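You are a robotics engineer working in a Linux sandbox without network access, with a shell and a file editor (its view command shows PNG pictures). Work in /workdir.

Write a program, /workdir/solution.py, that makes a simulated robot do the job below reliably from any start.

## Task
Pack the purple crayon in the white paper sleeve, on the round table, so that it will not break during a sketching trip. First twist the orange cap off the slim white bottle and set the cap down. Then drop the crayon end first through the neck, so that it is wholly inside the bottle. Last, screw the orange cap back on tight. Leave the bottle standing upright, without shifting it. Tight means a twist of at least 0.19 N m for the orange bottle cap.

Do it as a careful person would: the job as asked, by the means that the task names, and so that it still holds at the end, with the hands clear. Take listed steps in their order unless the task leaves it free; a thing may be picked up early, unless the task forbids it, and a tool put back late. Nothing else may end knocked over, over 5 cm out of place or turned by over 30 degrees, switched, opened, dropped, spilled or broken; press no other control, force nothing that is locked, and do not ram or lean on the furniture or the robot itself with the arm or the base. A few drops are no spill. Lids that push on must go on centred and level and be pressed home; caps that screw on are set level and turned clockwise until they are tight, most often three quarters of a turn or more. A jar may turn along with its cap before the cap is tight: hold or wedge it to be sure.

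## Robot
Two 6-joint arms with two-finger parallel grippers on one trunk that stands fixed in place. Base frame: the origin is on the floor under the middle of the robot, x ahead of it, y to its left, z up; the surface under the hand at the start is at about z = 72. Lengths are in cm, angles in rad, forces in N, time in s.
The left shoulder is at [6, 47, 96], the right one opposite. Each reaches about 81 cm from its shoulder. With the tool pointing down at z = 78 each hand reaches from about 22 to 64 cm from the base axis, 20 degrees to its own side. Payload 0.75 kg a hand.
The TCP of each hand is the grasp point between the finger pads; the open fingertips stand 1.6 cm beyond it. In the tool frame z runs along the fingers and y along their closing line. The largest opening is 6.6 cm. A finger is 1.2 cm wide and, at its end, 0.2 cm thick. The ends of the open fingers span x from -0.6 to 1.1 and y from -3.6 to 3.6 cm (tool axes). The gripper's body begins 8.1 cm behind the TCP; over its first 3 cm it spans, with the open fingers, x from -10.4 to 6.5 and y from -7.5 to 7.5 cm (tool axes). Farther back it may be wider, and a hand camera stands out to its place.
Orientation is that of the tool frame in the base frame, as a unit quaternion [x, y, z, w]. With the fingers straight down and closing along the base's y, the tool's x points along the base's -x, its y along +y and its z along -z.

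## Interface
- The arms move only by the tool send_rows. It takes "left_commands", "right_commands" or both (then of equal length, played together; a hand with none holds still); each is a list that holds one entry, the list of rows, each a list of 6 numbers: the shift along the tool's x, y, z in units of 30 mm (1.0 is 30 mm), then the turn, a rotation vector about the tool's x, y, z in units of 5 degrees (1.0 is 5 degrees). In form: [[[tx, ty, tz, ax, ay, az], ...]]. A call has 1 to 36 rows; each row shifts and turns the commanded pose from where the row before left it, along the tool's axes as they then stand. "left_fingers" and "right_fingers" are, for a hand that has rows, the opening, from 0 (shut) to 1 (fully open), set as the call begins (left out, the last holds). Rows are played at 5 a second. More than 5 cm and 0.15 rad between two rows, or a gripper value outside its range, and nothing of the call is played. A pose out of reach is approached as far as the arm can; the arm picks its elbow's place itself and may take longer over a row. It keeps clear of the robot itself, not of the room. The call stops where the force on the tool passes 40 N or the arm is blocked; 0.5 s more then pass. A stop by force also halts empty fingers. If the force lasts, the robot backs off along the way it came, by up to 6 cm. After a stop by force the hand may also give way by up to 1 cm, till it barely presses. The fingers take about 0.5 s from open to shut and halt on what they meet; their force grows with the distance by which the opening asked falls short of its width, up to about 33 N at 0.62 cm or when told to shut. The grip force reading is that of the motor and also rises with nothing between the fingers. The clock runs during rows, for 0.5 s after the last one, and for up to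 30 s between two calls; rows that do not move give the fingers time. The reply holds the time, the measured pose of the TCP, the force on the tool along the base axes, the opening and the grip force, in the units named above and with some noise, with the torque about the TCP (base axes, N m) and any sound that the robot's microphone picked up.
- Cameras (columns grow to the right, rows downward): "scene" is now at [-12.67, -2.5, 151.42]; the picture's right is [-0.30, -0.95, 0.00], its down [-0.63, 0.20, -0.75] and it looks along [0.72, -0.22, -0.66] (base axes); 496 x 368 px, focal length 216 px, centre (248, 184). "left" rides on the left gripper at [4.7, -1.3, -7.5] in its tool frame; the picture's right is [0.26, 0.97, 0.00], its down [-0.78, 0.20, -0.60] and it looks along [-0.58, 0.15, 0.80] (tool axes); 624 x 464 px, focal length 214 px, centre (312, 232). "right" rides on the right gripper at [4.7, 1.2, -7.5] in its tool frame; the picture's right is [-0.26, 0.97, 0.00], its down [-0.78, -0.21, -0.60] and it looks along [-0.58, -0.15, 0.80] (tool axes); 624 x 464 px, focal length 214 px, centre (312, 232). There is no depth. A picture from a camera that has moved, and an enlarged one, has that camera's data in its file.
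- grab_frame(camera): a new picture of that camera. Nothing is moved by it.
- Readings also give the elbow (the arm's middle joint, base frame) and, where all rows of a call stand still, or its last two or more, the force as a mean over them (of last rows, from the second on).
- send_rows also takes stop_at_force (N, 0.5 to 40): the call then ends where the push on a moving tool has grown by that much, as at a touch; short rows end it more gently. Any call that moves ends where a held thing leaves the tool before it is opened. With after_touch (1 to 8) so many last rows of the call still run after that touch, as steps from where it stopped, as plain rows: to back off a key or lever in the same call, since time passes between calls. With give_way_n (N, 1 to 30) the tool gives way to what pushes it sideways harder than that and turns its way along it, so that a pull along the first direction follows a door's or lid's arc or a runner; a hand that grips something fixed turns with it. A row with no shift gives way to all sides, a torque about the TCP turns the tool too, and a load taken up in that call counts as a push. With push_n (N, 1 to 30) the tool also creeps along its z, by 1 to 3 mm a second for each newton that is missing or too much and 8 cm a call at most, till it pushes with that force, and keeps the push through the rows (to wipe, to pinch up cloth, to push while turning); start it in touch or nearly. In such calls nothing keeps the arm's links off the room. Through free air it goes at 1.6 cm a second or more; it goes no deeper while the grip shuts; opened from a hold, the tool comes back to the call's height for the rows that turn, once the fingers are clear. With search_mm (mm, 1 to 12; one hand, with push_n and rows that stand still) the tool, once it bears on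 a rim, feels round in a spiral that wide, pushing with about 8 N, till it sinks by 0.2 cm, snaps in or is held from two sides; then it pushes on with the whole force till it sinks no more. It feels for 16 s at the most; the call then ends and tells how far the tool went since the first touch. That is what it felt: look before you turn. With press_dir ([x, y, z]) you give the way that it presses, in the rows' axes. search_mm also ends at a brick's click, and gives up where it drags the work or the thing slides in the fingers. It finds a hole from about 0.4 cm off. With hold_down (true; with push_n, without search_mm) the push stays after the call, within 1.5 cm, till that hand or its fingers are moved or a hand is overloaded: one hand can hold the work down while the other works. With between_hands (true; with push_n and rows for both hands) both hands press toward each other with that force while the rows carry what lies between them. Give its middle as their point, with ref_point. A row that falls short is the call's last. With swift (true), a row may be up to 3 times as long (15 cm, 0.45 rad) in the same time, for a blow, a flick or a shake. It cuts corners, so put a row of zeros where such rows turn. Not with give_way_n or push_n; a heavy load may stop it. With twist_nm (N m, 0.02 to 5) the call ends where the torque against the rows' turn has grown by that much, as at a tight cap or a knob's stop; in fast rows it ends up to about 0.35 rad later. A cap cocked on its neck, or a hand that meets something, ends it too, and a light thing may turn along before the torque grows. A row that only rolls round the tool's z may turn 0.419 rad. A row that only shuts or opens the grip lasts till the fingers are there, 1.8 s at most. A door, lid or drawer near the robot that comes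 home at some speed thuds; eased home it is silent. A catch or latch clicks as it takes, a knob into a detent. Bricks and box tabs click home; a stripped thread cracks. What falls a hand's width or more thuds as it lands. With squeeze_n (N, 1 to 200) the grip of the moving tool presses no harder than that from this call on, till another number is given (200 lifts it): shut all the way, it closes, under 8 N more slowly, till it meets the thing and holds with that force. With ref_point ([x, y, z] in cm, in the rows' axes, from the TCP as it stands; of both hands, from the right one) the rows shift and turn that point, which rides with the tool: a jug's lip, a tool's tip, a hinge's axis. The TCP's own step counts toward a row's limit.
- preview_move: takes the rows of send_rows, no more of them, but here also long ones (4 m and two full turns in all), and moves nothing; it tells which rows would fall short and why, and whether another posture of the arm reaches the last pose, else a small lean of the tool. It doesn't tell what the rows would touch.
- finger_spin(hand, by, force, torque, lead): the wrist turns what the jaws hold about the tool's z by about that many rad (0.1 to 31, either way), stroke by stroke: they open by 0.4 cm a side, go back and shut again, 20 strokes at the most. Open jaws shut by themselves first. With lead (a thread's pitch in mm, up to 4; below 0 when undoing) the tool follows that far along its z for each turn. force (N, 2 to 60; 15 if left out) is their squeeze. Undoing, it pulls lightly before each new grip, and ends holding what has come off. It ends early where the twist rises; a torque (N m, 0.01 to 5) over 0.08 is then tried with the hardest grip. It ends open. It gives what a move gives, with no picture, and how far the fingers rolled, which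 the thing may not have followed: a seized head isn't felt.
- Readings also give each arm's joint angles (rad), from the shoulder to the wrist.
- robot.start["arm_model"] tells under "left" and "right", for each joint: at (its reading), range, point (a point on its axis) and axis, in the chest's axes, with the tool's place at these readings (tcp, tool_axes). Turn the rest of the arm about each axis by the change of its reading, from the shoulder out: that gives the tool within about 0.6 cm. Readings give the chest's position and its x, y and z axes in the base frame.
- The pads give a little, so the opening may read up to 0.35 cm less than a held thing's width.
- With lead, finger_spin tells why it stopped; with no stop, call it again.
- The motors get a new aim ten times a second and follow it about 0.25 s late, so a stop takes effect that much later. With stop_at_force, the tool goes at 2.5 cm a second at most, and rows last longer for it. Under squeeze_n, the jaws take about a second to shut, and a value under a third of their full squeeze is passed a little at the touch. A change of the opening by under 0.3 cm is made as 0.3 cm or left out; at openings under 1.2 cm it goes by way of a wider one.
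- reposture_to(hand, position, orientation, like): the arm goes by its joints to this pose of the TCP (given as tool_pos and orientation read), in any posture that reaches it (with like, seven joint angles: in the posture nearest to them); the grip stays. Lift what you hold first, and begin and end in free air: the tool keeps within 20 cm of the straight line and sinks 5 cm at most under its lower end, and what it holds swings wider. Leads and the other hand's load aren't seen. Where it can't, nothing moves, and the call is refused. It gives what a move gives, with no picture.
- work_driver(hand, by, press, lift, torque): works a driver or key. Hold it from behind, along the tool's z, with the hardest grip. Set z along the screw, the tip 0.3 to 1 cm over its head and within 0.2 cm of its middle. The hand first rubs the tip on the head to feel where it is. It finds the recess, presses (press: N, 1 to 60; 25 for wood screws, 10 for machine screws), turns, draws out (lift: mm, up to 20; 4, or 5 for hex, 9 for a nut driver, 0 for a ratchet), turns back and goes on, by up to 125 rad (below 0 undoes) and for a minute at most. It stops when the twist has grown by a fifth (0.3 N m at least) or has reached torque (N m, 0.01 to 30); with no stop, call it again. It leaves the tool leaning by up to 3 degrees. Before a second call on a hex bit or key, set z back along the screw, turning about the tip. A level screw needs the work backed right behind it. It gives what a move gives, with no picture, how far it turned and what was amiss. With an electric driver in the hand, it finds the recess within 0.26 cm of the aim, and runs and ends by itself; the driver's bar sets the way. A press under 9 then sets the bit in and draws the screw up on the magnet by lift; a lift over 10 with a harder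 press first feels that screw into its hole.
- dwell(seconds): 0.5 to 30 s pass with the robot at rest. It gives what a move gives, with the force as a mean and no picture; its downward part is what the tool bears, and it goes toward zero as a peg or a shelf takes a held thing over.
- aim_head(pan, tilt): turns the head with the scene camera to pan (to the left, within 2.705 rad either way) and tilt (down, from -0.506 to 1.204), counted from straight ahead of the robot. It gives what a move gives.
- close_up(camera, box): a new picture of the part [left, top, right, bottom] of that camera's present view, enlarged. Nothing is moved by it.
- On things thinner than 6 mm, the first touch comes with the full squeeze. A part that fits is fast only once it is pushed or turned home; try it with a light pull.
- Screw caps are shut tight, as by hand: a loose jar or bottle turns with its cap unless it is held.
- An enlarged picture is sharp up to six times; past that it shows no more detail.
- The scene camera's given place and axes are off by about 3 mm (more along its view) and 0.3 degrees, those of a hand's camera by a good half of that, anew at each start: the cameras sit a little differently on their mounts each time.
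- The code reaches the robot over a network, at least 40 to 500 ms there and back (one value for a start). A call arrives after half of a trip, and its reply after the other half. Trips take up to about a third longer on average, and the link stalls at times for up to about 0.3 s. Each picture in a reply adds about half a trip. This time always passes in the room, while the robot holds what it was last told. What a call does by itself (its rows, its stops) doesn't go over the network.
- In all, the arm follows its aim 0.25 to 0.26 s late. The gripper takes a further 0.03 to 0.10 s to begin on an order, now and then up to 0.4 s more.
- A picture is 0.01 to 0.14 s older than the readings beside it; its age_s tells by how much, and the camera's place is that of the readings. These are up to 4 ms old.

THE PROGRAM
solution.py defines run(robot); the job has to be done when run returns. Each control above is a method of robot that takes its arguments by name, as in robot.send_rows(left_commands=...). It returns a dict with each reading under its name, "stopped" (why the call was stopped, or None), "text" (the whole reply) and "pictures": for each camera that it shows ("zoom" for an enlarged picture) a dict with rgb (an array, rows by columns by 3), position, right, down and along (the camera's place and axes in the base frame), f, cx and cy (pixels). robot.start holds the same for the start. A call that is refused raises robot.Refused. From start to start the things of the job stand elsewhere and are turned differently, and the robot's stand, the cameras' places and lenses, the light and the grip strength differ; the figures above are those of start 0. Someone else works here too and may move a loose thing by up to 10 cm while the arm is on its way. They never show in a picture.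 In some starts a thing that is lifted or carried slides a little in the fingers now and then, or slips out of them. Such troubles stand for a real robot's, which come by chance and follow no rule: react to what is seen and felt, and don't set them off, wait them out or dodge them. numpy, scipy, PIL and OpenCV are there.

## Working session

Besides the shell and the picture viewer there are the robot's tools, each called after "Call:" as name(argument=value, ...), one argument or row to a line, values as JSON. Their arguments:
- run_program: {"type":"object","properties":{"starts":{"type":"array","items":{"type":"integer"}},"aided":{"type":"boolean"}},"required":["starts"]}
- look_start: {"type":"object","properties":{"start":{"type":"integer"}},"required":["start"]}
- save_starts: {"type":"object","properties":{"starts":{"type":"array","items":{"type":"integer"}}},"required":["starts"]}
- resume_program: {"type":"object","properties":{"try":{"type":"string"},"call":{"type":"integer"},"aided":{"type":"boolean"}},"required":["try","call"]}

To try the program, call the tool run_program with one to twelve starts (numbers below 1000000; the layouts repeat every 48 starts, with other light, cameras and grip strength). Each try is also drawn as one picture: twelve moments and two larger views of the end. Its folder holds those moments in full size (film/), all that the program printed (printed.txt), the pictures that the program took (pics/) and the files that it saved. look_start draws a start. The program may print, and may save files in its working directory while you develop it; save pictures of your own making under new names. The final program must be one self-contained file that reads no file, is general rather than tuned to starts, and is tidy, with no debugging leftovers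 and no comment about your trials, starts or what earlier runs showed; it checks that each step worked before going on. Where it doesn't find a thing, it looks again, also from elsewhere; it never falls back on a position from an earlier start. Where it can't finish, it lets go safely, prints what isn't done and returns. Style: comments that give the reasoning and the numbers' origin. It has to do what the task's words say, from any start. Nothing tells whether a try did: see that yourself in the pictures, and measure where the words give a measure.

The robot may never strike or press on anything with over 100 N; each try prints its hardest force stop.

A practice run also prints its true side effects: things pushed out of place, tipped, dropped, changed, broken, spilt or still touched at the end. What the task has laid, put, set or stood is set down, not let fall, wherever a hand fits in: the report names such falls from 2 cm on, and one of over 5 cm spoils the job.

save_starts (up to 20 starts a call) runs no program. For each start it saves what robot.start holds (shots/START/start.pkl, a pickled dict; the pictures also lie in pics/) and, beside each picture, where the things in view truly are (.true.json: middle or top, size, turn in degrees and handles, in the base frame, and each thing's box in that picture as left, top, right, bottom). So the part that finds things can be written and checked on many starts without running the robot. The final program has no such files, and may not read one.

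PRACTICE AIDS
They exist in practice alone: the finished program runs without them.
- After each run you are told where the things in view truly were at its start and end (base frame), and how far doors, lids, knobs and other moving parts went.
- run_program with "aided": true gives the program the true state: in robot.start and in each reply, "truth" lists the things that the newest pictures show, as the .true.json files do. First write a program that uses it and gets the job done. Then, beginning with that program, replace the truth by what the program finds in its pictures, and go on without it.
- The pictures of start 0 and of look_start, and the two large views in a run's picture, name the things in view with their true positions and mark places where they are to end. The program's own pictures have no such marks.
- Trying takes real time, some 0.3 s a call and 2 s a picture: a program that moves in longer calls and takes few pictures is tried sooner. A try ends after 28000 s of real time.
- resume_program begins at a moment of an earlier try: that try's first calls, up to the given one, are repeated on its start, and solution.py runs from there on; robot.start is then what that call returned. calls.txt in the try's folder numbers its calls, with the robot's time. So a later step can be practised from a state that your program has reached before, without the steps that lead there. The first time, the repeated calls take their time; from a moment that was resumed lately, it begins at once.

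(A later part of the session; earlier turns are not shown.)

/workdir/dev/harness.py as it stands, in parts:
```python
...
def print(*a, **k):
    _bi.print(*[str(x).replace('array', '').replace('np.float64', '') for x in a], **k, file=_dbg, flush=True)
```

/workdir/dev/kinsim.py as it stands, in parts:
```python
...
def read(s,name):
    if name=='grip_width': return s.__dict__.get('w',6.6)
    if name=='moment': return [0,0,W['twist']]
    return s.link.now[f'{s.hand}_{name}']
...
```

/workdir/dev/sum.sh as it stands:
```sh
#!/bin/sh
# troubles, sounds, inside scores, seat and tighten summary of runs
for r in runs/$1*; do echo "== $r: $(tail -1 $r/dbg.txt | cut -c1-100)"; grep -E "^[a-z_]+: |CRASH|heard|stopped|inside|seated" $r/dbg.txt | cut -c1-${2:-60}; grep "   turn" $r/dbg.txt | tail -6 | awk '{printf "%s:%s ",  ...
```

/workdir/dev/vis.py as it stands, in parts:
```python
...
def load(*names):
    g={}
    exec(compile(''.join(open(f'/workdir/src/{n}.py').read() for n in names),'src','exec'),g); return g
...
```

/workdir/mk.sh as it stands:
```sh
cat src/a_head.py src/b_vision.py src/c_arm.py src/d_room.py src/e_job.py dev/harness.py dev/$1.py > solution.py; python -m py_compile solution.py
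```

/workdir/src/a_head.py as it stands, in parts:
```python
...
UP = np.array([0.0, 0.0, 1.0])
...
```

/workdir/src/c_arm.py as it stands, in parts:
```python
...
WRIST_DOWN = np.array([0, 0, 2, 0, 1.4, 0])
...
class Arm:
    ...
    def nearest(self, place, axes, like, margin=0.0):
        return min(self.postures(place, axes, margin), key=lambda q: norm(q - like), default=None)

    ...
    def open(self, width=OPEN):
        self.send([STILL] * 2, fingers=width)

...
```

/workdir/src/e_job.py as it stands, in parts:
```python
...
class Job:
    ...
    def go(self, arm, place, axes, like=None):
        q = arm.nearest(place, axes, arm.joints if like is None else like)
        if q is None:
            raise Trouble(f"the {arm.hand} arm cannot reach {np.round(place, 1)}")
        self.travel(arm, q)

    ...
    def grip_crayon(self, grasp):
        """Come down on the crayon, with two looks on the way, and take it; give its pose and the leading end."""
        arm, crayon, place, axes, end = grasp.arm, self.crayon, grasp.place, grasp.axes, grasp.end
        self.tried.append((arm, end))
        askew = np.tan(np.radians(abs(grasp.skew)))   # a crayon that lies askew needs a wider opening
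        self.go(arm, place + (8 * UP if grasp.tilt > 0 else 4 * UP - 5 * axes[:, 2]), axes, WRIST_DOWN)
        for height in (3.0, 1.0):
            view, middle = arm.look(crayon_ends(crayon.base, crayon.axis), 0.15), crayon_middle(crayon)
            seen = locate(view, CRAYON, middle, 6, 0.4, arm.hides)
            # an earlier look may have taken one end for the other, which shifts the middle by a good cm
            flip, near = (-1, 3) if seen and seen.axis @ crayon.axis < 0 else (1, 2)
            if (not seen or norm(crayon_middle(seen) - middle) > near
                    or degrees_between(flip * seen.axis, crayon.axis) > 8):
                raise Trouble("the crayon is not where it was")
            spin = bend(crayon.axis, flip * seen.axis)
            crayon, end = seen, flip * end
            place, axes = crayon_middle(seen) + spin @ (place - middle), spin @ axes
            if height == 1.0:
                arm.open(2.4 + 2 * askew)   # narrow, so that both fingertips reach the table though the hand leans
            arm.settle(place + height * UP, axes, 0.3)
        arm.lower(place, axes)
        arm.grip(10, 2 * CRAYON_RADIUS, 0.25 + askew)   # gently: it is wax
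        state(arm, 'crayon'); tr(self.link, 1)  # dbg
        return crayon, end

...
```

```bash
cd /workdir && cat src/c_arm.py; cat dev/an95.py
```

```text
# ---------------------------------------------------------------- the arms

OPEN = 6.6    # the largest opening
TIP = 1.6     # how far the fingertips stand beyond the TCP
STILL = [0.0] * 6
# Joints that choose between the two wrist postures: bent down, or in line with the forearm.
WRIST_DOWN = np.array([0, 0, 2, 0, 1.4, 0])
WRIST_AHEAD = np.zeros(6)


def block(x, y, z):
    return list(product(*[np.linspace(low, high, int((high - low) / 2.6) + 2) for low, high in (x, y, z)]))


# Points on the hand, in the tool's axes: the body (a cross within the task's bounds), the wrist, and
# the open fingers, which are wedges that grow by 0.3 cm a cm.
HULL = np.array(block((-2.6, 2.6), (-7.5, 7.5), (-11.5, -7.5)) + block((-10.4, 6.5), (-2.3, 2.3), (-13, -8))
                + block((-3, 3), (-3, 3), (-24, -13))
                + [(x * (0.85 + 0.3 * d), y * (3.5 + 0.3 * d), TIP - d)
                   for x in (-1, 0, 1) for y in (-1, 1) for d in (0, 2.3, 4.6, 7)])


class Trouble(Exception):
    """A step has not worked."""


class Link:
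    """The robot's calls; keeps the newest readings."""

    def __init__(self, robot):
        self.robot = robot
        self.now = dict(robot.start)

    def __call__(self, name, **arguments):
        try:
            reply = getattr(self.robot, name)(**arguments)
        except self.robot.Refused as refusal:
            raise Trouble(f"{name} was refused: {refusal}") from None
        self.now.update({key: value for key, value in reply.items() if value is not None})
        return reply


def close_up(link, camera, whole, points, margin):
    """An enlarged picture (six times at most) that holds these points, with a margin (rad) round them."""
    uv = whole.pixel(points)
    low, high = uv.min(0) - margin * whole.f, uv.max(0) + margin * whole.f
    half = whole.size * np.clip(np.max((high - low) / whole.size), 1 / 6, 1) / 2
    middle = np.clip((low + high) / 2, half, whole.size - half)
    box = [int(round(v)) for v in np.append(middle - half, middle + half)]
    return View(link("close_up", camera=camera, box=box)["pictures"]["zoom"])


class Chain:
    """An arm's geometry, from the robot's arm model: waist, shoulder, elbow and a wrist whose three axes meet."""

    LIVE = [0, 1, 3, 4, 5, 6]   # the third of the seven listed joints does not move

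    def __init__(self, model, chest):
        points = np.array(model["point"] + [model["tcp"]]) + chest
        self.shoulder = points[1]
        self.upper, self.fore, self.nose = norm(np.diff(points[[1, 3, 5, 7]], axis=0), axis=1)
        upper = points[3] - points[1]
        # the upper arm is cranked: it leans by this much more than the shoulder reads
        self.kink = np.arctan2(upper @ np.cross(model["axis"][1], UP), upper[2]) - model["at"][1]
        mirror = np.sign(model["axis"][0][2])
        self.signs = np.array([mirror, 1, 1, mirror, 1, mirror])
        self.limits = np.sort(np.array(model["range"])[self.LIVE].T * self.signs, axis=0)

    def forward(self, q):
        waist = about_z(q[0])
        forearm = waist @ about_y(q[1] + q[2])
        axes = forearm @ about_z(q[3]) @ about_y(q[4]) @ about_z(q[5])
        elbow = self.shoulder + self.upper * waist @ about_y(q[1] + self.kink)[:, 2]
        return elbow + self.fore * forearm[:, 2] + self.nose * axes[:, 2], axes

    def slack(self, place, axes):
        """How much farther from the shoulder the wrist could be."""
        return self.upper + self.fore - norm(place - self.nose * axes[:, 2] - self.shoulder)

    def inverse(self, place, axes):
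        """Both wrist postures with the elbow up; none if the pose is out of reach."""
        wrist = place - self.nose * axes[:, 2] - self.shoulder
        span = norm(wrist)
        if not 5 < span < self.upper + self.fore - 0.05:
            return []
        uneven = (self.upper ** 2 - self.fore ** 2) / span
        up, down = np.arccos((span + uneven) / 2 / self.upper), np.arccos((span - uneven) / 2 / self.fore)
        yaw, lean = np.arctan2(wrist[1], wrist[0]), np.arccos(wrist[2] / span)
        rest = (about_z(yaw) @ about_y(lean + down)).T @ axes
        return [np.array([yaw, lean - up - self.kink, up + down + self.kink,
                          np.arctan2(s * rest[1, 2], s * rest[0, 2]), s * np.arccos(np.clip(rest[2, 2], -1, 1)),
                          np.arctan2(s * rest[2, 1], -s * rest[2, 0])]) for s in (1, -1)]


class Arm:
    """One arm. Poses (place, axes) are true ones, as far as its camera has shown; joint angles are read ones."""

    def __init__(self, link, hand):
        self.link, self.hand = link, hand
        self.chain = Chain(link.now["arm_model"][hand], link.now["chest position"])
        self.shoulder = self.chain.shoulder
        self.errors = np.zeros(12)   # the joints' zeros; shift and turn of the camera on its mount
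        self.sightings = []
        self.droop = np.zeros(6)     # what the joints have lately fallen short by, beyond their usual sag
        self.load = []               # points on what it carries, in the tool's axes
        self.rest = None             # the pose in which what it carries would rest on the table
        self.aim = self.chain.forward(self.joints)   # the commanded pose, from which rows count
        self.picture = link.now["pictures"][hand]
        place, axes = self.aim
        lens = View(self.picture)
        self.lens = axes.T @ (lens.eye - place), lens.axes @ axes

    def read(self, name):
        return self.link.now[f"{self.hand}_{name}"]

    @property
    def joints(self):
        """The encoders' steps of 1.5 mrad, refined with the finer reading of the tool's place."""
        q = np.array(self.read("joint angles"))[Chain.LIVE] * self.chain.signs
        place = self.chain.forward(q)[0]
        jac = np.column_stack([(self.chain.forward(q + d)[0] - place) / 1e-4 for d in 1e-4 * np.eye(6)])
        return q + np.linalg.solve(jac.T @ jac + 200 * np.eye(6), jac.T @ (self.read("tool_pos") - place))

    @property
    def calibrated(self):
        return len(self.sightings) >= 4

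    def forward(self, q):
        return self.chain.forward(q + self.errors[:6])

    @property
    def pose(self):
        return self.forward(self.joints)

    def postures(self, place, axes, margin=0.0):
        """The joints for that pose that keep this margin from their stops."""
        found = [(q - self.errors[:6] + np.pi) % (2 * np.pi) - np.pi for q in self.chain.inverse(place, axes)]
        low, high = self.chain.limits
        return [q for q in found if np.all((q >= low + margin) & (q <= high - margin))]

    def nearest(self, place, axes, like, margin=0.0):
        return min(self.postures(place, axes, margin), key=lambda q: norm(q - like), default=None)

    def hull(self, place, axes):
        return place + np.vstack([HULL, *self.load]) @ axes.T

    def span(self, places):
        return norm(places[..., :2] - self.shoulder[:2], axis=-1)

    def outward(self, place):
        return unit((place - self.shoulder) * [1, 1, 0])

    def pitched(self, place, pitch):
        """Tool axes pointing away from the shoulder and down by pitch degrees, the camera below."""
        out, a = self.outward(place), np.radians(pitch)
        return frame(out * np.cos(a) - UP * np.sin(a), -out * np.sin(a) - UP * np.cos(a))

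    def over(self, place, axis, roll):
        """Tool axes pointing down along that axis, with the last joint at this angle."""
        q = self.nearest(place, bend(UP, axis) @ self.pitched(place, 90), WRIST_DOWN)
        if q is None:
            raise Trouble(f"the {self.hand} arm cannot reach down at {np.round(place, 1)}")
        return self.forward(np.append(q[:5], roll))[1]

    # --- the hand's camera

    def hides(self, view, points):
        """Which of these points the fingers cover in that view."""
        place, axes = self.pose
        x, y, z = np.moveaxis((view.between(points) - place) @ axes, -1, 0)
        wedge, out = 0.3 * (TIP - z), np.abs(y) - self.read("grip_width") / 2
        return np.any((z < TIP + 0.1) & (np.abs(x - 0.25) < 1.0 + wedge) & (out > -0.1) & (out < 0.5 + wedge), 1)

    def camera(self, q, eye, axes, errors):
        """The true place and axes of the camera from those that are given at these joints."""
        (read, read_axes), (true, true_axes) = self.chain.forward(q), self.chain.forward(q + errors[:6])
        return (true + true_axes @ (read_axes.T @ (eye - read) + errors[6:9]),
                axes @ read_axes @ (true_axes @ turn(errors[9:])).T)

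    def look(self, points, margin=0.08):
        """An enlarged picture of these points, with the camera's true pose."""
        q, whole = self.joints, View(self.picture)
        place, axes = self.chain.forward(q)
        whole.eye, whole.axes = self.camera(q, place + axes @ self.lens[0], self.lens[1] @ axes.T, self.errors)
        view = close_up(self.link, self.hand, whole, points, margin)
        view.given = self.joints, view.eye, view.axes
        view.eye, view.axes = self.camera(*view.given, self.errors)
        return view

    def learn(self, view, seen, foot):
        """Add a sighting of the upright bottle at a known place, and fit the errors to all sightings."""
        # beyond the picture's own doubt, play in the gears leaves about 1 mm and 0.2 degrees
        doubt = seen.doubt + np.diag(np.square([0.1, 0.1, 0.1, 0.0035, 0.0035]))
        self.sightings.append((view.given, view.axes @ (seen.base - view.eye), view.axes @ seen.axis, foot,
                               square_to(seen.axis), np.linalg.cholesky(np.linalg.inv(doubt)).T))
        # the errors' sizes as the task gives them: degrees at the hand; 2 mm and 0.2 degrees for the camera
        usual = np.array([0.02, 0.025, 0.025, 0.05, 0.05, 0.05] + [0.2] * 3 + [0.004] * 3)

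        def misses(scaled):
            out = [scaled]
            for given, base, axis, place, across, weight in self.sightings:
                eye, axes = self.camera(*given, scaled * usual)
                out.append(weight @ np.append(eye + base @ axes - place, across @ (axis @ axes - UP)))
            return np.concatenate(out)

        self.errors = least_squares(misses, self.errors / usual, loss="soft_l1", f_scale=2.0).x * usual

    # --- motion

    def band(self, q):
        """How far the command must lie from each joint before it slides: the middle and the half width.

        The middle is the sag under the links' weight, the half width the friction (both measured
        by turning each joint back and forth).
        """
        upper, fore = np.sin(q[1] + self.chain.kink), np.sin(q[1] + q[2])
        nose = self.chain.forward(q)[1][:, 2] @ about_z(q[0])[:, 0]
        sag = np.array([0, 0.021 * upper + 0.0075 * fore, 0.0066 * fore + 0.0014 * nose, 0, 0.0044 * nose, 0])
        return self.droop - sag, np.array([0.003, 0.019, 0.006, 0.003, 0.004, 0.004])

    def rows_to(self, poses):
        """Rows (in units of 3 cm and 5 degrees) that lead the command through these read poses."""
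        rows = []
        for place, axes in poses:
            start, start_axes = self.aim
            spin = rotvec(start_axes.T @ axes)
            count = int(max(norm(place - start) / 4.5, norm(spin) / 0.14)) + 1   # a row may be 5 cm and 0.15 rad
            for i in range(count):
                shift = (start_axes @ turn(spin * i / count)).T @ (place - start) / count
                rows.append([float(v) for v in np.append(shift / 3.0, np.degrees(spin / count) / 5.0)])
            self.aim = place, axes
        return rows

    def send(self, rows, fingers=None, **options):
        if fingers is not None:
            options[f"{self.hand}_fingers"] = float(np.clip(fingers / OPEN, 0, 1))
        for i in range(0, len(rows), 36):
            reply = self.link("send_rows", **{f"{self.hand}_commands": [rows[i:i + 36]]}, **options)
            if reply["stopped"]:
                self.halt(reply["stopped"])
            if "out of reach" in reply["text"]:   # the call has ended at that row, and the command is left there
                self.aim = self.chain.forward(self.joints + self.band(self.joints)[0])
                raise Trouble(f"the {self.hand} arm fell short of its aim")

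    def halt(self, why):
        self.aim = self.chain.forward(self.joints)   # a stop sets the command to the measured pose
        raise Trouble(f"the {self.hand} arm was stopped: {why}")

    def open(self, width=OPEN):
        self.send([STILL] * 2, fingers=width)

    def grip(self, squeeze, width, spare=0.25):
        """Shut the fingers on a thing of that width."""
        self.send([STILL] * 6, fingers=0, squeeze_n=squeeze)
        if self.read("grip_width") > width:
            self.send([STILL] * 6)   # the gripper is late at times
        self.check_grip(width, spare)

    def check_grip(self, width, spare=0.25):
        """The pads give, and the thing may lie a little askew."""
        if not 0.7 * width - 0.1 < self.read("grip_width") < width + spare:
            raise Trouble(f"the {self.hand} fingers read {self.read('grip_width')} cm on a thing of {width} cm")

    def nudge(self, shift):
        """Move the command alone, as for a light lasting push."""
        self.send(self.rows_to([(self.aim[0] + shift, self.aim[1])]))

    def roll(self, by, rate, rise=0.0):
        """Turn the last joint alone, by rate rad a row at most, and rise meanwhile as a thread does."""
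        count = int(abs(by) / rate) + 1
        place, axes = self.aim
        self.aim = place - rise * axes[:, 2], axes @ about_z(by)
        row = [0.0, 0.0, float(-rise / count / 3.0), 0.0, 0.0, float(np.degrees(by / count) / 5.0)]
        self.send([row] * count + [STILL] * 2)

    def path(self, place, axes=None, step=2.0):
        """The joints along the straight way to that pose; None if it leaves the reach or flips the wrist."""
        path = [self.joints]
        start, start_axes = self.forward(path[0])
        spin = rotvec(start_axes.T @ axes) if axes is not None else np.zeros(3)
        count = int(max(norm(place - start) / step, norm(spin) / 0.1)) + 1
        for share in np.arange(1, count + 1) / count:
            path.append(self.nearest(start + share * (place - start), start_axes @ turn(share * spin), path[-1]))
            if path[-1] is None or np.abs(path[-1] - path[-2]).max() > 0.6:
                return None
        return path

    def line(self, place, axes=None, step=2.0, free=True):
        """Go straight, by that step a row. Only a move through free air tells of the droop.

        The command leads each joint by its friction, and at the end goes back to the middle of
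        the band, so that the arm neither creeps on nor presses.
        """
        path = self.path(place, axes, step)
        if path is None:
            raise Trouble(f"the {self.hand} arm has no straight way to {np.round(place, 1)}")
        aims, way = [], np.zeros(6)
        for before, q in zip(path, path[1:]):
            way = np.clip(way + (q - before) / 0.003, -1, 1)   # a joint that barely moves is barely led
            middle, half = self.band(q)
            if not aims:
                aims.append(before + middle + way * half)
            aims.append(q + middle + way * half)
        self.send(self.rows_to([self.chain.forward(q) for q in aims + [aims[-1], path[-1] + middle]]))
        if free:
            self.droop = np.clip(self.droop + 0.4 * np.clip(path[-1] - self.joints, -0.015, 0.015), -0.012, 0.012)

    def sink(self, place, axes):
        """Go down toward that pose, and tell whether something bears the tool before it is there.

        In free air the tool ends within 0.3 cm of its aim, and friction reads as up to 15 N. Height
        left over and upward force together pass the limit only on something firm.
        """
        self.line(place, axes, step=0.4, free=False)
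        print('    sink', (self.pose[0] - place).round(2), self.read('contact_force'))  # dbg
        return self.pose[0][2] - place[2] + self.read("contact_force")[2] / 40 > 0.7

    def lower(self, place, axes):
        """Go down to where something stops the tool at about that place."""
        if not any(self.sink(place - depth * UP, axes) for depth in np.arange(0.4, 2.3, 0.3)):
            raise Trouble(f"nothing bears the {self.hand} tool at {np.round(place, 1)}")

    def settle(self, place, axes, within=0.15, tries=4, step=2.0):
        """Go straight, and again till the tool is there; its height scatters three times as much as the rest."""
        for _ in range(tries):
            self.line(place, axes, step)
            here, here_axes = self.pose
            miss = norm((here - place) * [1, 1, 0.35])
            print('    settle', self.hand, (here - place).round(2), np.degrees(rotvec(here_axes @ axes.T)).round(2))  # dbg
            if miss > 1.2:   # more than friction explains: do not push on
                raise Trouble(f"something keeps the {self.hand} tool {miss:.1f} cm off its aim")
            if miss < within and norm(rotvec(here_axes.T @ axes)) < 0.1 * within:
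                return

    def swing(self, goal):
        """Go by the joints. A swing that strays far from the straight line is refused, so it is cut in pieces."""
        start, stride, left = self.joints, 1.5, True
        while left:
            left = int(np.abs(goal - start)[:5].max() / stride)
            q = start + (goal - start) / (left + 1)
            place, axes = self.chain.forward(q + self.band(q)[0])
            try:
                stopped = self.link("reposture_to", hand=self.hand, position=[float(v) for v in place],
                                    orientation=[float(v) for v in Rotation.from_matrix(axes).as_quat()],
                                    like=[float(v) for v in np.insert(q * self.chain.signs, 2, 0.0)])["stopped"]
            except Trouble:
                print('   refused', start.round(2), q.round(2))  # dbg
                stride, left = np.abs(q - start)[:5].max() * 0.6, True
                if stride < 0.1:
                    raise
                continue
            start, self.aim = q, (place, axes)
            if stopped:
                self.halt(stopped)
import sys; sys.path.insert(0,'/workdir/dev')
from kinsim import *
np.set_printoptions(suppress=True, precision=2, linewidth=200)
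_gc=Job.grip_crayon
def gc(self,grasp):
    a=grasp.arm
    print(a.hand,round(grasp.cost,2),grasp.tilt,grasp.end,grasp.skew,round(grasp.gap,1),'foot',self.foot)
    try: return _gc(self,grasp)
    except Trouble:
        print('  at',a.joints,'low',a.postures(grasp.place,grasp.axes),'high',a.postures(grasp.place+8*UP,grasp.axes)); raise
Job.grip_crayon=gc
print(case(int(sys.argv[1]))[1])
```

```bash
cd /workdir && python - <<'E'
p='src/e_job.py'
s=open(p).read()
old="""        self.go(arm, place + (8 * UP if grasp.tilt > 0 else 4 * UP - 5 * axes[:, 2]), axes, WRIST_DOWN)
"""
new="""        back = 8 * UP if grasp.tilt > 0 else 4 * UP - 5 * axes[:, 2]
        self.go(arm, place + back, axes, arm.nearest(place, axes, WRIST_DOWN, 0.1))   # the wrist as it will be below
"""
assert old in s
open(p,'w').write(s.replace(old,new))
E
sh mk.sh full; python dev/an95.py 3080 | tail -12; cat dev/kinsim.py | head -120
```

```text
left 2.62 14 1 0 5.0 foot [39.9   4.72 72.  ]
3080 layout 206 foot [39.9  4.7] crayon [46.4 12.8] yaw -26 moved to None
"""Planning only: ideal arms, true poses in place of pictures. usage: kinsim.py first count"""
import sys,os; os.environ['OMP_NUM_THREADS']=os.environ['OPENBLAS_NUM_THREADS']='1'
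sys.path.insert(0,'/workdir/dev')
from rerun import *
import glob,json,traceback
cv2.setNumThreads(0)
def surveys():
    """first survey picture of a logged run per layout"""
    f='/workdir/dev/surveys.pkl'
    if os.path.exists(f): return pickle.load(open(f,'rb'))
    out={}
    for d in sorted(glob.glob('/workdir/runs/03[1-7]*')+glob.glob('/workdir/runs/04[25]*')):
        n=int(d.split('start')[1])%48
        try: log=pickle.load(open(d+'/log.pkl','rb'))
        except Exception: continue
        i=next((i for i,e in enumerate(log) if e[0]=='grab_frame'),None)
        if i is None or 'truth' not in log[0][3]: continue
        T={t['name']:t for t in log[0][3]['truth']}
        out[n]=(log[0][3],log[i][3],T)
    pickle.dump(out,open(f,'wb')); return out
S=pickle.load(open('/workdir/dev/allsurveys.pkl','rb'))
g=program(); Job,Arm,Scene,Seen,Trouble,UP,norm=[g[k] for k in 'Job Arm Scene Seen Trouble UP norm'.split()]
W={}
g['state']=g['tr']=lambda *a,**k:None
def seen(b,a=UP,n=2): return Seen(np.array(b,float),np.array(a,float),np.ones(n),None)
_joints=Arm.joints.fget
Arm.joints=property(lambda s: s.__dict__['q'].copy() if 'q' in s.__dict__ else _joints(s))
def setq(s,q):
    s.__dict__['q']=np.array(q); W['near']=min(W['near'],9)
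    if s.__dict__.get('has')=='bottle': W['foot']=np.append((s.pose[0]+s.off)[:2],72)
    if s.__dict__.get('has')=='cap': W['cap']=np.append(s.pose[0][:2],72)
    if s.__dict__.get('has')=='crayon': W['crayon']=seen(np.append((s.pose[0]+s.off)[:2],72.42),W['crayon'].axis,3)
def body(s,qs,what):
    for q in qs:
        d=g['off_platform'](s.hull(*s.chain.forward(q)))+1
        if d<1.9: raise Trouble(f"meets the body {d:.1f} {what} {s.hand} in "+' < '.join(f.name for f in traceback.extract_stack()[-3:-7:-1]))
def swing(s,q): body(s,np.linspace(s.joints,q,9)[1:],'swing'); setq(s,q)
def line(s,place,axes=None,step=2.0,free=True):
    p=s.path(place,axes,step)
    if p is None: raise Trouble(f"no straight way {s.hand} in "+' < '.join(f.name for f in traceback.extract_stack()[-2:-5:-1]))
    body(s,p[1:],'line'); setq(s,p[-1])
def opn(s,width=6.6):
    s.w=width; has=s.__dict__.pop('has',None); p=s.pose[0]
    if has=='cap': W['capped']=p[2]>80
    if has=='crayon' and p[2]>80: W['inside']=True
def grip(s,sq,width,spare=0.25):
    s.w=width; p=s.pose[0]
    s.has={3.0:'bottle',3.1:'cap'}.get(width,'crayon')
    s.off=(W['foot'] if s.has=='bottle' else W['crayon'].base)-p
def read(s,name):
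    if name=='grip_width': return s.__dict__.get('w',6.6)
    if name=='moment': return [0,0,W['twist']]
    return s.link.now[f'{s.hand}_{name}']
def roll(s,by,rate,rise=0):
    q=s.joints; q[5]+=by; setq(s,q)
    if s.__dict__.get('has')=='cap': W['turned']=max(W['turned']+by,0); W['twist']=0.4*(by>0 and W['turned']>4.6)
def sink(s,place,axes):
    s.line(place,axes,0.4); return False
def lower(s,place,axes):
    here=s.joints; s.line(place-0.8*UP,axes,0.4); setq(s,here); s.line(place,axes,0.4)
Arm.swing,Arm.line,Arm.open,Arm.grip,Arm.read,Arm.roll,Arm.sink,Arm.lower=swing,line,opn,grip,read,roll,sink,lower
Arm.check_grip=Arm.nudge=lambda *a,**k:None
def look(s,*a): W['looker']=s
Arm.look=look
Job.sight=lambda s,arm: arm.sightings.append(0)
def truth_of(parts):
    if parts is g['CRAYON']: return None if W['inside'] else W['crayon']
    if parts is g['LOOSE_CAP']: return seen(W['cap'],n=1)
    return seen(W['foot']) if (parts is g['CAPPED'])==W['capped'] else None
def locate(view,parts,*a,**k):
    if parts is g['CRAYON'] and W['move'] is not None:
        c=W['crayon']; W['crayon']=seen(c.base+W['move'],c.axis,3); W['move']=None
    return truth_of(parts)
g['locate']=locate
def fit(view,base,axis,parts,*a,**k):
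    if parts is g['LOOSE_CAP']:
        p,ax=W['looker'].pose; return seen(p+ax@W['looker'].load[0],-ax[:,2],1)
    return seen(W['foot'])
g['fit']=fit; g['crayon_inside']=lambda *a: W['inside']
Scene.zoom=lambda *a,**k:None
Scene.find=lambda s,parts,*a: truth_of(parts)
Scene.find_near=Scene.find
_survey=Scene.survey
def survey(s,known):
    if s.solid is None: _survey(s,W['known'])
Scene.survey=survey
def watch(s,watcher,arm):
    p,ax=arm.pose; return None,p+arm.load@ax.T
def gauge(s,watcher,arm,stands):
    stands.reverse(); s.travel(watcher,stands[0]); return watch(s,watcher,arm)[1]
Job.watch,Job.gauge=watch,gauge
for name in ('carry','draw_in'):
    def wrap(f,name=name):
        def h(s,*a):
            r=f(s,*a); W['log'].append(name+('' if r is None else str(r))); return r
        return h
    setattr(Job,name,wrap(getattr(Job,name)))
def attempt(step,tries=g['attempt'].__defaults__[0]):
    for _ in range(tries):
        try: step(); return True
        except Exception as e:
            where=[f.name for f in traceback.extract_tb(e.__traceback__)][2:]
            W['log'].append(f'{step.__name__}: {"" if isinstance(e,Trouble) else "CRASH "+repr(e)}{e} @{"/".join(where)}')
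    W['ok']=False
    return False
g['attempt']=attempt
def case(seed):
    r=np.random.default_rng(seed); n=r.choice([k for k in sorted(S) if k%48>=int(os.environ.get("FROM",0))]); n=int(os.environ.get('LAYOUT',n)); seed*=1+('LAYOUT' in os.environ); start,frame,T=S[n]
    class R:
        Refused=RuntimeError
        def grab_frame(s,**k): return frame
    R.start=start
    def crayon_at(c,yaw):
        a=np.array([np.cos(yaw),np.sin(yaw),0]); return seen(np.array([c[0],c[1],72.42])-4.6*a,a,3)
    foot0=np.array(T['empty varnish bottle']['centre'][:2]+[72.]); c0=crayon_at(T['crayon']['centre'],np.radians(T['crayon']['yaw']))
    W.clear(); W.update(known=[g['bottle_points'](foot0),g['rings'](c0.base,c0.axis,np.vstack([g['BUTT'],g['POINT']]),8)],log=[],ok=True,capped=True,inside=False,twist=0,turned=4.7,near=9,cap=None)
    sc=Scene(g['Link'](R())); sc.survey(None)
    def free(c,foot):
        e=np.linspace(*g['crayon_ends'](c.base,c.axis),12)
        return g['spread'](e,foot)>1 and sc.room_at(e*[1,1,0]+72*UP).min()>1.0
```

```bash
cd /workdir && nproc && time python dev/kinsim.py 3000 600 > /tmp/ks.txt 2>&1; tail -30 /tmp/ks.txt | cut -c1-220
```

```text
2
BAD 3453 layout 92 foot [ 29.8 -16.5] crayon [54.1 -0.1] yaw 140 moved to [62.8 -2.4] []
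       4 pack: no hand can get at the crayon @prepare/choices
BAD 3462 layout 4 foot [50.7  3.7] crayon [31.6 -1.4] yaw 92 moved to [26.9 -8.8] ['carry', 'carry']
       5 uncap: there is no bare place for the cap @cap_spot
BAD 3598 layout 2 foot [ 47.5 -16.3] crayon [56.5 -3.8] yaw -69 moved to [63.1 -0.9] []
       4 uncap: no hand can get at the crayon @prepare/choices
bad 3 with troubles 3 of 600
real	3m50.003s
user	7m28.537s
sys	0m2.687s
```

```bash
cd /workdir && sh mk.sh full && cat dev/full.py dev/harness.py | head -80
```

```text
_run = run
def run(robot):
    robot=Rec(robot)
    try: _run(robot)
    finally: robot.save()


import pickle as _pk, time as _tm
np.set_printoptions(suppress=True, precision=2, linewidth=200)
class Rec:
    def __init__(s, robot):
        s._r = robot; s.start = robot.start; s.Refused = robot.Refused; s.log = [('start','',{},dict(robot.start))]; s.notes = []
    def __getattr__(s, name):
        f = getattr(s._r, name)
        def g(**k):
            r = f(**k)
            s.log.append((name, '', k, {a: (b if a != 'pictures' else {c: dict(d) for c, d in b.items()}) for a, b in r.items()}))
            extra = [l for l in r['text'].split('\n') if not l.startswith(('left_', 'right_', 'chest', 'head', 'time', 'stops so')) and 'joints allow' not in l and 'of its own' not in l and name!='grab_frame']
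            if extra or r.get('stopped'): print('  #%d %s' % (len(s.log) - 1, name), r.get('stopped'), extra)
            return r
        return g
    def save(s):
        _pk.dump(s.log, open('log.pkl', 'wb')); _pk.dump(s.notes, open('notes.pkl', 'wb'))
def _note(s, *a): s.robot.notes.append((len(s.robot.log) - 1,) + a)
Link.note = _note
def truth(r): return {x['name']: x for x in r['truth']}
def state(arm, tag=''):
    print('#%d' % (len(arm.link.robot.log) - 1), tag, arm.hand, 't', arm.link.now['time_s'], 'pos', arm.pose[0], 'F', arm.read('contact_force'), 'M', arm.read('moment'), 'w', arm.read('grip_width'), arm.read('grip_force'), 'q', arm.read('joint angles'))
def restore(robot, run, n):
    log = _pk.load(open('/workdir/runs/%s/log.pkl' % run, 'rb'))[:n + 1]
    now = robot.start; robot.start = log[0][3]; robot.log = log
    link = Link(robot); arms = {h: Arm(link, h) for h in ('left', 'right')}
    for name, _, k, r in log[1:]:
        link.now.update({a: b for a, b in r.items() if b is not None})
        if name == 'reposture_to': arms[k['hand']].aim = np.array(k['position']), Rotation.from_quat(k['orientation']).as_matrix()
        if name == 'send_rows':
            for h, a in arms.items():
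                for row in k.get(h + '_commands', [[]])[0]:
                    p, R = a.aim; a.aim = p + R @ np.array(row[:3]) * 3, R @ turn(np.radians(np.array(row[3:]) * 5))
    link.now.update({a: b for a, b in now.items() if b is not None})
    return link, arms['left'], arms['right']
def tr(link, fresh=0):
    if 'truth' not in link.now: return
    if fresh: link('grab_frame', camera='scene')
    T = truth(link.now)
    print('   truth', [(k[:6], T[k]['centre'], T[k]['yaw'], T[k]['tilt']) for k in ('empty varnish bottle', 'orange bottle cap', 'crayon') if k in T])
import builtins as _bi
_dbg = open('dbg.txt', 'w') if __name__ != 'builtins' else None
def print(*a, **k):
    _bi.print(*[str(x).replace('array', '').replace('np.float64', '') for x in a], **k, file=_dbg, flush=True)
```

Call:
run_program(
  starts=[130,131,132,133,134,135,140,143],
  aided=true,
)

```text
start 130: the program ran to its end; ended at 285 s after 205 calls; force stops 0; side effects: none; picture: runs/083_start130/film.png
truly, at the start (base frame, cm): empty varnish bottle middle [34.6, -18.0, 79.5], turned 61.0 degrees; crayon middle [32.3, -0.5, 72.4], turned 51.0 degrees; orange bottle cap middle [34.6, -18.0, 86.6], turned 61.0 degrees; white bottle cap middle [30.0, -47.1, 73.1], turned -135.0 degrees
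truly, at the end (base frame, cm): empty varnish bottle middle [34.7, -18.1, 79.5], turned 67.0 degrees; orange bottle cap middle [34.7, -18.1, 86.6], turned 169.0 degrees; white bottle cap middle [30.0, -47.1, 73.1], turned -135.0 degrees; water tub middle [39.7, -66.0, 78.2], turned -153.0 degrees

start 131: the program ran to its end; ended at 377 s after 253 calls; force stops 0; side effects: none; picture: runs/083_start131/film.png
truly, at the start (base frame, cm): empty varnish bottle middle [54.7, -8.8, 79.5], turned 115.0 degrees; crayon middle [47.6, -0.1, 72.4], turned -110.0 degrees; orange bottle cap middle [54.7, -8.8, 86.6], turned 115.0 degrees; white bottle cap middle [30.0, -40.0, 73.1], turned -135.0 degrees; narrow white paintbrush middle [62.2, 11.1, 79.2], turned -157.0 degrees; wide orange flat paintbrush middle [65.4, 18.1, 83.9], turned -107.0 degrees; black round paintbrush middle [67.0, 8.5, 84.4], turned -153.0 degrees; capped round paintbrush middle [68.4, 10.0, 85.7], turned -147.0 degrees; wide white paintbrush middle [65.2, 11.2, 79.3], turned -138.0 degrees; fine round paintbrush middle [67.3, 9.6, 83.2], turned -130.0 degrees
truly, at the end (base frame, cm): empty varnish bottle middle [54.9, -8.7, 79.5], turned 107.0 degrees; crayon middle [54.7, -8.6, 76.9], turned 90.0 degrees; white bottle cap middle [30.0, -40.0, 73.1], turned -135.0 degrees; water tub middle [39.7, -59.0, 78.2], turned -153.0 degrees
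truly, parts that move: charcoal box tray slides from 0 (shut) to 82 (open) mm: 0 at the start, 0 to 0 on the way, 0 at the end

start 132: the program ran to its end; ended at 348 s after 251 calls; force stops 0; side effects: none; picture: runs/083_start132/film.png
truly, at the start (base frame, cm): empty varnish bottle middle [49.8, -16.5, 79.5], turned 169.0 degrees; crayon middle [52.4, -6.2, 72.4], turned -169.0 degrees; orange bottle cap middle [49.8, -16.5, 86.6], turned 169.0 degrees; white bottle cap middle [30.0, -40.0, 73.1], turned -135.0 degrees; water tub middle [39.7, -59.0, 78.2], turned -153.0 degrees; narrow white paintbrush middle [62.2, 11.1, 79.2], turned -157.0 degrees; black round paintbrush middle [67.0, 8.5, 84.4], turned -153.0 degrees; capped round paintbrush middle [68.4, 10.0, 85.7], turned -147.0 degrees
truly, at the end (base frame, cm): empty varnish bottle middle [49.9, -16.6, 79.5], turned 170.0 degrees; crayon middle [50.1, -16.4, 77.0], turned 66.0 degrees; white bottle cap middle [30.0, -40.0, 73.1], turned -135.0 degrees; water tub middle [39.7, -59.0, 78.2], turned -153.0 degrees; orange bottle cap middle [49.9, -16.6, 86.6], turned -74.0 degrees
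truly, parts that move: charcoal box tray slides from 0 (shut) to 82 (open) mm: 0 at the start, 0 to 0 on the way, 0 at the end

start 133: the program ran to its end; ended at 265 s after 200 calls; force stops 0; side effects: none; picture: runs/083_start133/film.png
truly, at the start (base frame, cm): empty varnish bottle middle [31.1, -20.8, 79.5], turned -96.0 degrees; crayon middle [36.1, 11.0, 72.4], turned 46.0 degrees; orange bottle cap middle [31.1, -20.8, 86.6], turned -96.0 degrees; white bottle cap middle [26.4, -43.6, 73.1], turned -135.0 degrees
truly, at the end (base frame, cm): empty varnish bottle middle [30.9, -21.1, 79.5], turned -96.0 degrees; crayon middle [30.7, -21.1, 76.9], turned -120.0 degrees; orange bottle cap middle [30.9, -21.1, 86.6], turned 18.0 degrees; white bottle cap middle [26.4, -43.6, 73.1], turned -135.0 degrees; water tub middle [36.2, -62.5, 78.2], turned -153.0 degrees; paint tube middle [51.1, -52.1, 72.7], turned 130.0 degrees
truly, parts that move: charcoal box tray slides from 0 (shut) to 82 (open) mm: 0 at the start, 0 to 0 on the way, 0 at the end

start 134: the program ran to its end; ended at 378 s after 263 calls; force stops 0; side effects: none; picture: runs/083_start134/film.png
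truly, at the start (base frame, cm): empty varnish bottle middle [59.6, -10.5, 79.5], turned -43.0 degrees; crayon middle [40.5, -10.4, 72.4], turned -153.0 degrees; orange bottle cap middle [59.6, -10.5, 86.6], turned -43.0 degrees
truly, at the end (base frame, cm): empty varnish bottle middle [59.9, -10.2, 79.5], turned -43.0 degrees; crayon middle [59.9, -10.3, 77.0], turned -168.0 degrees; white bottle cap middle [33.5, -43.6, 73.1], turned -135.0 degrees; water tub middle [43.3, -62.5, 78.2], turned -153.0 degrees

start 135: the program ran to its end; ended at 319 s after 252 calls; force stops 0; side effects: none; picture: runs/083_start135/film.png
truly, at the start (base frame, cm): empty varnish bottle middle [41.6, -13.7, 79.5], turned 111.0 degrees; crayon middle [59.3, -3.7, 72.4], turned 18.0 degrees; orange bottle cap middle [41.6, -13.7, 86.6], turned 111.0 degrees; white bottle cap middle [33.5, -43.6, 73.1], turned -135.0 degrees
truly, at the end (base frame, cm): empty varnish bottle middle [41.8, -13.5, 79.5], turned 111.0 degrees; crayon middle [41.8, -13.5, 76.9], turned 103.0 degrees; white bottle cap middle [33.5, -43.6, 73.1], turned -135.0 degrees; orange bottle cap middle [41.8, -13.5, 86.6], turned -146.0 degrees; water tub middle [43.3, -62.5, 78.2], turned -153.0 degrees
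truly, parts that move: charcoal box tray slides from 0 (shut) to 82 (open) mm: 0 at the start, 0 to 0 on the way, 0 at the end

start 140: the program ran to its end; ended at 280 s after 205 calls; force stops 0; side effects: none; picture: runs/083_start140/film.png
truly, at the start (base frame, cm): empty varnish bottle middle [29.8, -16.5, 79.5], turned -123.0 degrees; crayon middle [54.1, -0.1, 72.4], turned 140.0 degrees; orange bottle cap middle [29.8, -16.5, 86.6], turned -123.0 degrees; narrow white paintbrush middle [62.2, 11.1, 79.2], turned -157.0 degrees; black round paintbrush middle [67.0, 8.5, 84.4], turned -153.0 degrees
truly, at the end (base frame, cm): empty varnish bottle middle [29.8, -16.5, 79.5], turned -116.0 degrees; crayon middle [29.9, -16.3, 77.0], turned 69.0 degrees; orange bottle cap middle [29.8, -16.5, 86.6], turned -4.0 degrees; white bottle cap middle [30.0, -40.0, 73.1], turned -135.0 degrees; water tub middle [39.7, -59.0, 78.2], turned -153.0 degrees

start 143: the program ran to its end; ended at 332 s after 256 calls; force stops 1, the hardest at 40 N; side effects: none; picture: runs/083_start143/film.png
truly, at the start (base frame, cm): empty varnish bottle middle [35.3, -22.6, 79.5], turned 114.0 degrees; crayon middle [50.3, 12.0, 72.4], turned -126.0 degrees; orange bottle cap middle [35.3, -22.6, 86.6], turned 114.0 degrees; narrow white paintbrush middle [62.2, 11.1, 79.2], turned -157.0 degrees; black round paintbrush middle [67.0, 8.5, 84.4], turned -153.0 degrees
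truly, at the end (base frame, cm): empty varnish bottle middle [35.4, -22.6, 79.5], turned 121.0 degrees; crayon middle [34.9, -22.8, 77.0], turned 31.0 degrees; orange bottle cap middle [35.4, -22.6, 86.6], turned -132.0 degrees; white bottle cap middle [30.0, -40.0, 73.1], turned -135.0 degrees; water tub middle [39.7, -59.0, 78.2], turned -153.0 degrees; paint tube middle [54.6, -48.5, 72.7], turned 130.0 degrees
```

```bash
cd /workdir && sh dev/sum.sh 083 90 | grep -vE "heard: thud|seated|inside" | cut -c1-220 | head -70; grep -n -B12 -A14 "stopped\|force passed\|40 N" runs/083_start143/dbg.txt | cut -c1-250 | head -80
```

```text
== runs/083_start130: Done.
3.68:0.01 3.98:0.02 4.28:0.02 4.58:0.30 4.66:0.38 4.74:0.41 
== runs/083_start131: Done.
4.50:0.26 4.58:0.33 4.66:0.37 4.74:0.32 4.82:0.31 4.90:0.47 
== runs/083_start132: Done.
4.28:0.16 4.36:0.22 4.44:0.27 4.52:0.35 4.60:0.38 4.68:0.42 
== runs/083_start133: Done.
3.38:0.08 3.68:0.10 3.98:0.11 4.28:0.09 4.58:0.37 4.66:0.43 
== runs/083_start134: Done.
pack: the crayon is not where it was
3.90:0.10 4.20:0.03 4.50:0.28 4.58:0.36 4.66:0.40 4.74:0.42 
== runs/083_start135: Done.
4.20:0.08 4.50:0.25 4.58:0.36 4.66:0.39 4.74:0.33 4.82:0.49 
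== runs/083_start140: Done.
3.90:0.10 4.20:0.11 4.50:0.28 4.58:0.39 4.66:0.35 4.74:0.42 
== runs/083_start143: Done.
  #96 send_rows stopped in row 7 (right hand): the force on the tool passed its limit at 4
uncap: the right arm was stopped: stopped in row 7 (right hand): the force on the tool pas
3.60:0.08 3.90:0.13 4.20:0.10 4.50:0.36 4.58:0.39 4.66:0.45 
55-  see (([ 0.13, -0.14,  0.04]), ([-0.7,  0.6]), ([1.  , 0.55]))
56-    settle right [0.11 0.08 0.12] [ 0.12 -0.17 -0.28]
57-#75 cap right t 92.4 pos [ 35.29 -19.03  87.9 ] F [0.6, 1.6, 0.6] M [0.18, -0.35, 0.06] w 2.93 32.8 q [0.787, 0.328, 0.0, 1.765, -0.119, 1.08, 2.803]
58-   truth [('empty ', [35.6, -19.5, 79.7], 112.0, 0), ('orange', [35.6, -19.5, 86.8], 112.0, 0), ('crayon', [50.3, 12.0, 72.4], -126.0, 0)]
59-#82 broke right t 102.2 pos [ 34.97 -18.91  87.78] F [-2.8, -1.9, 0.1] M [0.38, -0.19, -0.01] w 2.93 33.6 q [0.792, 0.326, 0.0, 1.772, -0.113, 1.077, 1.808]
60-   truth [('empty ', [35.4, -19.4, 79.5], 118.0, 0), ('orange', [35.4, -19.4, 86.7], 169.0, 0), ('crayon', [50.3, 12.0, 72.4], -126.0, 0)]
61-#87 undone right t 113.1 pos [ 35.   -19.13  88.2 ] F [2.1, 0.8, -4.3] M [-0.06, -0.01, -0.02] w 2.93 33.0 q [0.791, 0.323, 0.0, 1.761, -0.117, 1.103, -2.803]
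62-   truth [('empty ', [35.4, -19.4, 79.5], 117.0, 1), ('orange', [35.3, -19.4, 87.0], 130.0, 1), ('crayon', [50.3, 12.0, 72.4], -126.0, 0)]
63-#89 lifted right t 115.3 pos [ 34.91 -19.19  89.55] F [2.5, 2.4, -0.2] M [-0.36, 0.19, 0.0] w 2.93 33.3 q [0.791, 0.3, 0.0, 1.745, -0.115, 1.143, -2.806]
64-#89  left t 115.3 pos [ 35.21 -19.35  81.4 ] F [-0.5, 1.3, 2.4] M [0.08, 0.0, 0.02] w 2.65 33.3 q [1.08, 1.143, 0.0, 1.1, -0.41, -0.576, 0.271]
65-   truth [('empty ', [35.4, -19.4, 79.5], 117.0, 1), ('orange', [35.2, -19.5, 88.4], 130.0, 1), ('crayon', [50.3, 12.0, 72.4], -126.0, 0)]
66-  travel right [ 0.36  0.44  1.96 -0.1   0.78 -2.8 ] stops 3 1.1 [4.  3.9 2.4 4. ]
67:  #96 send_rows stopped in row 7 (right hand): the force on the tool passed its limit at 40 N (the readings are from after the stop); the commanded pose is now the measured one ['stopped in row 7 (right hand): the force on the tool passed its limi
68:uncap: the right arm was stopped: stopped in row 7 (right hand): the force on the tool passed its limit at 40 N (the readings are from after the stop); the commanded pose is now the measured one
69-    sink [0.55 0.09 1.34] [-7.7, -3.7, 14.0]
70-  travel right [ 0.48 -0.49  2.09 -0.1   1.58 -0.02] stops 2 1.6 [4. 4. 4. 4.]
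71-  travel left [-0.45 -0.53  2.12 -0.03  1.55  0.06] stops 2 1.2 [3.9 4.  4.  4. ]
72-    locate 2 (([ 35.17, -19.35,  72.  ]), ([0., 1.]))
73-    locate 2 (([ 35.18, -19.36,  72.  ]), ([1., 1.]))
74-    locate 1 (([ 41.73, -34.48,  72.  ]), ([1.]))
75-    locate 3 (([52.75, 15.87, 72.42]), ([0.82, 1.  , 1.  ]))
76-== done take the cap off and set it down
77-    locate 2 (([ 35.17, -19.37,  72.  ]), ([0., 1.]))
78-    locate 2 (([ 35.17, -19.36,  72.  ]), ([1.  , 0.84]))
79-    locate 3 (([52.75, 15.87, 72.42]), ([0.82, 1.  , 1.  ]))
80-    locate 2 (([ 35.17, -19.37,  72.  ]), ([0., 1.]))
81-    locate 2 (([ 35.18, -19.37,  72.  ]), ([1.  , 0.73]))
82-    locate 1 (([ 41.73, -34.49,  72.  ]), ([1.]))
```

```bash
cd /workdir && cat > dev/an96.py <<'E'
import sys,pickle,numpy as np
np.set_printoptions(suppress=True, precision=2, linewidth=220)
log=pickle.load(open(f'/workdir/runs/{sys.argv[1]}/log.pkl','rb'))
for i in range(int(sys.argv[2]),int(sys.argv[3])):
    name,_,k,r=log[i]
    h=sys.argv[4]
    rows=k.get(h+'_commands')
    print(i,name,len(rows[0]) if rows else '',r.get('time_s'),r.get(h+'_tool_pos'),r.get(h+'_contact_force'),r.get(h+'_moment'),r.get(h+'_grip_width'),r.get(h+'_joint angles'),r.get('stopped'))
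    if rows and len(sys.argv)>5: print(np.array(rows[0])[:,:3]*3)
E
python dev/an96.py 083_start143 89 101 right 1; sed -n 66,70p runs/083_start143/dbg.txt; python - <<'E'
import pickle
log=pickle.load(open('/workdir/runs/083_start143/log.pkl','rb'))
print(log[96][3]['text'])
E
```

```text
89 send_rows 7 115.3 [35.89, -19.81, 89.37] [2.5, 2.4, -0.2] [-0.36, 0.19, 0.0] 2.93 [0.791, 0.3, 0.0, 1.745, -0.115, 1.143, -2.806] None
[[ 0.04  0.02 -0.72]
 [-0.    0.04 -0.3 ]
 [-0.    0.03 -0.3 ]
 [-0.    0.03 -0.3 ]
 [-0.    0.03 -0.3 ]
 [ 0.    0.    0.  ]
 [-0.23 -0.01  0.93]]
90 grab_frame  None None None None None None None
91 send_rows 5 117.0 [35.84, -19.81, 90.8] [2.5, 3.4, 0.2] [-0.35, 0.19, -0.06] 2.93 [0.792, 0.278, 0.0, 1.726, -0.119, 1.183, -2.796] None
[[ 0.12  0.08 -1.08]
 [ 0.04  0.06 -0.64]
 [ 0.04  0.05 -0.64]
 [ 0.    0.    0.  ]
 [-0.2  -0.02  0.94]]
92 send_rows 6 118.9 [33.9, -21.7, 94.46] [8.6, 9.4, 3.0] [-0.33, 0.19, -0.02] 2.93 [0.794, 0.145, 0.0, 1.785, -0.115, 1.25, -2.805] None
[[-0.32  0.13 -0.72]
 [-0.92  0.41 -1.07]
 [-0.93  0.39 -1.04]
 [-0.93  0.38 -1.04]
 [ 0.    0.    0.  ]
 [ 0.24 -0.08  0.54]]
93 reposture_to  120.2 [35.44, -37.52, 90.84] [13.9, 5.5, 0.3] [-0.22, 0.28, 0.0] 2.93 [0.372, 0.002, 0.0, 2.103, -0.105, 1.086, -2.796] None
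94 reposture_to  121.6 [41.63, -34.93, 79.15] [-12.0, -4.6, 3.1] [-0.23, 0.3, 0.03] 2.93 [0.365, 0.421, 0.0, 1.97, -0.101, 0.784, -2.798] None
95 send_rows 6 123.4 [41.54, -34.74, 74.49] [-7.9, -3.1, -3.1] [0.12, -0.36, 0.02] 2.93 [0.367, 0.545, 0.0, 1.963, -0.101, 0.679, -2.794] None
[[-0.42  0.13  0.08]
 [ 0.04 -0.2   1.58]
 [ 0.27 -0.26  1.46]
 [ 0.06 -0.2   1.56]
 [ 0.    0.    0.  ]
 [ 0.06  0.06 -0.62]]
96 send_rows 7 125.3 [41.75, -34.61, 74.29] [2.9, 2.5, 2.7] [-0.01, -0.09, -0.04] 2.93 [0.367, 0.55, 0.0, 1.962, -0.101, 0.663, -2.794] stopped in row 7 (right hand): the force on the tool passed its limit at 40 N (the readings are from after the stop); the commanded pose is now the measured one
[[-0.34  0.04  0.64]
 [ 0.04 -0.05  0.38]
 [ 0.12 -0.06  0.34]
 [ 0.13 -0.06  0.34]
 [ 0.04 -0.04  0.38]
 [ 0.    0.    0.  ]
 [ 0.07 -0.01 -0.63]]
97 send_rows 4 126.8 [42.11, -34.54, 74.94] [3.1, 0.5, -2.6] [0.07, 0.01, -0.03] 2.93 [0.365, 0.534, 0.0, 1.96, -0.099, 0.665, -2.8] None
[[ 0.9  -0.12 -1.52]
 [-0.07  0.09 -0.09]
 [ 0.    0.    0.  ]
 [-0.27 -0.02  0.54]]
98 send_rows 9 129.2 [42.22, -34.56, 74.32] [-7.7, -3.7, 14.0] [-0.17, -0.35, 0.05] 2.93 [0.363, 0.552, 0.0, 1.958, -0.103, 0.646, -2.798] None
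[[-0.05 -0.02  0.39]
 [-0.08 -0.01  0.33]
 [-0.07 -0.02  0.32]
 [-0.06 -0.02  0.32]
 [-0.04 -0.02  0.32]
 [-0.03 -0.02  0.31]
 [-0.02 -0.03  0.31]
 [ 0.    0.    0.  ]
 [ 0.16  0.02 -0.66]]
99 send_rows 4 130.6 [42.23, -34.53, 74.33] [2.8, 2.0, -7.1] [0.01, -0.04, 0.03] 2.93 [0.365, 0.552, 0.0, 1.958, -0.105, 0.646, -2.793] None
[[ 0.56  0.06 -1.36]
 [-0.   -0.   -0.  ]
 [ 0.    0.    0.  ]
 [-0.    0.    0.  ]]
100 send_rows 2 131.8 [42.25, -34.53, 74.35] [2.7, 0.8, -7.3] [0.0, 0.07, -0.04] 6.6 [0.365, 0.552, 0.0, 1.958, -0.105, 0.646, -2.794] None
[[0. 0. 0.]
 [0. 0. 0.]]
  travel right [ 0.36  0.44  1.96 -0.1   0.78 -2.8 ] stops 3 1.1 [4.  3.9 2.4 4. ]
  #96 send_rows stopped in row 7 (right hand): the force on the tool passed its limit at 40 N (the readings are from after the stop); the commanded pose is now the measured one ['stopped in row 7 (right hand): the force on the tool passed its limit at 40 N (the readings are from after the stop); the commanded pose is now the measured one']
uncap: the right arm was stopped: stopped in row 7 (right hand): the force on the tool passed its limit at 40 N (the readings are from after the stop); the commanded pose is now the measured one
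    sink [0.55 0.09 1.34] [-7.7, -3.7, 14.0]
  travel right [ 0.48 -0.49  2.09 -0.1   1.58 -0.02] stops 2 1.6 [4. 4. 4. 4.]
time_s: 125.3
left_tool_pos: [36.36, -19.06, 81.75]
left_orientation: [0.469, 0.587, -0.388, 0.534]
left_contact_force: [-4.0, 7.8, 1.1]
left_moment: [-0.3, -0.02, -0.1]
left_grip_width: 2.65
left_grip_force: 33.2
left_joint angles: [1.08, 1.143, 0.0, 1.1, -0.41, -0.576, 0.274]
left_elbow: [20.01, 20.7, 103.0]
right_tool_pos: [41.75, -34.61, 74.29]
right_orientation: [0.998, 0.049, -0.005, 0.034]
right_contact_force: [2.9, 2.5, 2.7]
right_moment: [-0.01, -0.09, -0.04]
right_grip_width: 2.93
right_grip_force: 32.4
right_joint angles: [0.367, 0.55, 0.0, 1.962, -0.101, 0.663, -2.794]
right_elbow: [25.41, -39.59, 118.51]
right joints allow a turn about the tool's z of: [5.76, -0.175]
chest position: [-0.01, 0.02, 96.01]
chest axes: [[1.0, 0.0001, 0.0002], [-0.0001, 1.0, -0.0001], [-0.0002, 0.0001, 1.0]]
head pan, tilt: [-0.122, 0.871]
stops so far: 1, the hardest at 40 N
stopped in row 7 (right hand): the force on the tool passed its limit at 40 N (the readings are from after the stop); the commanded pose is now the measured one
```

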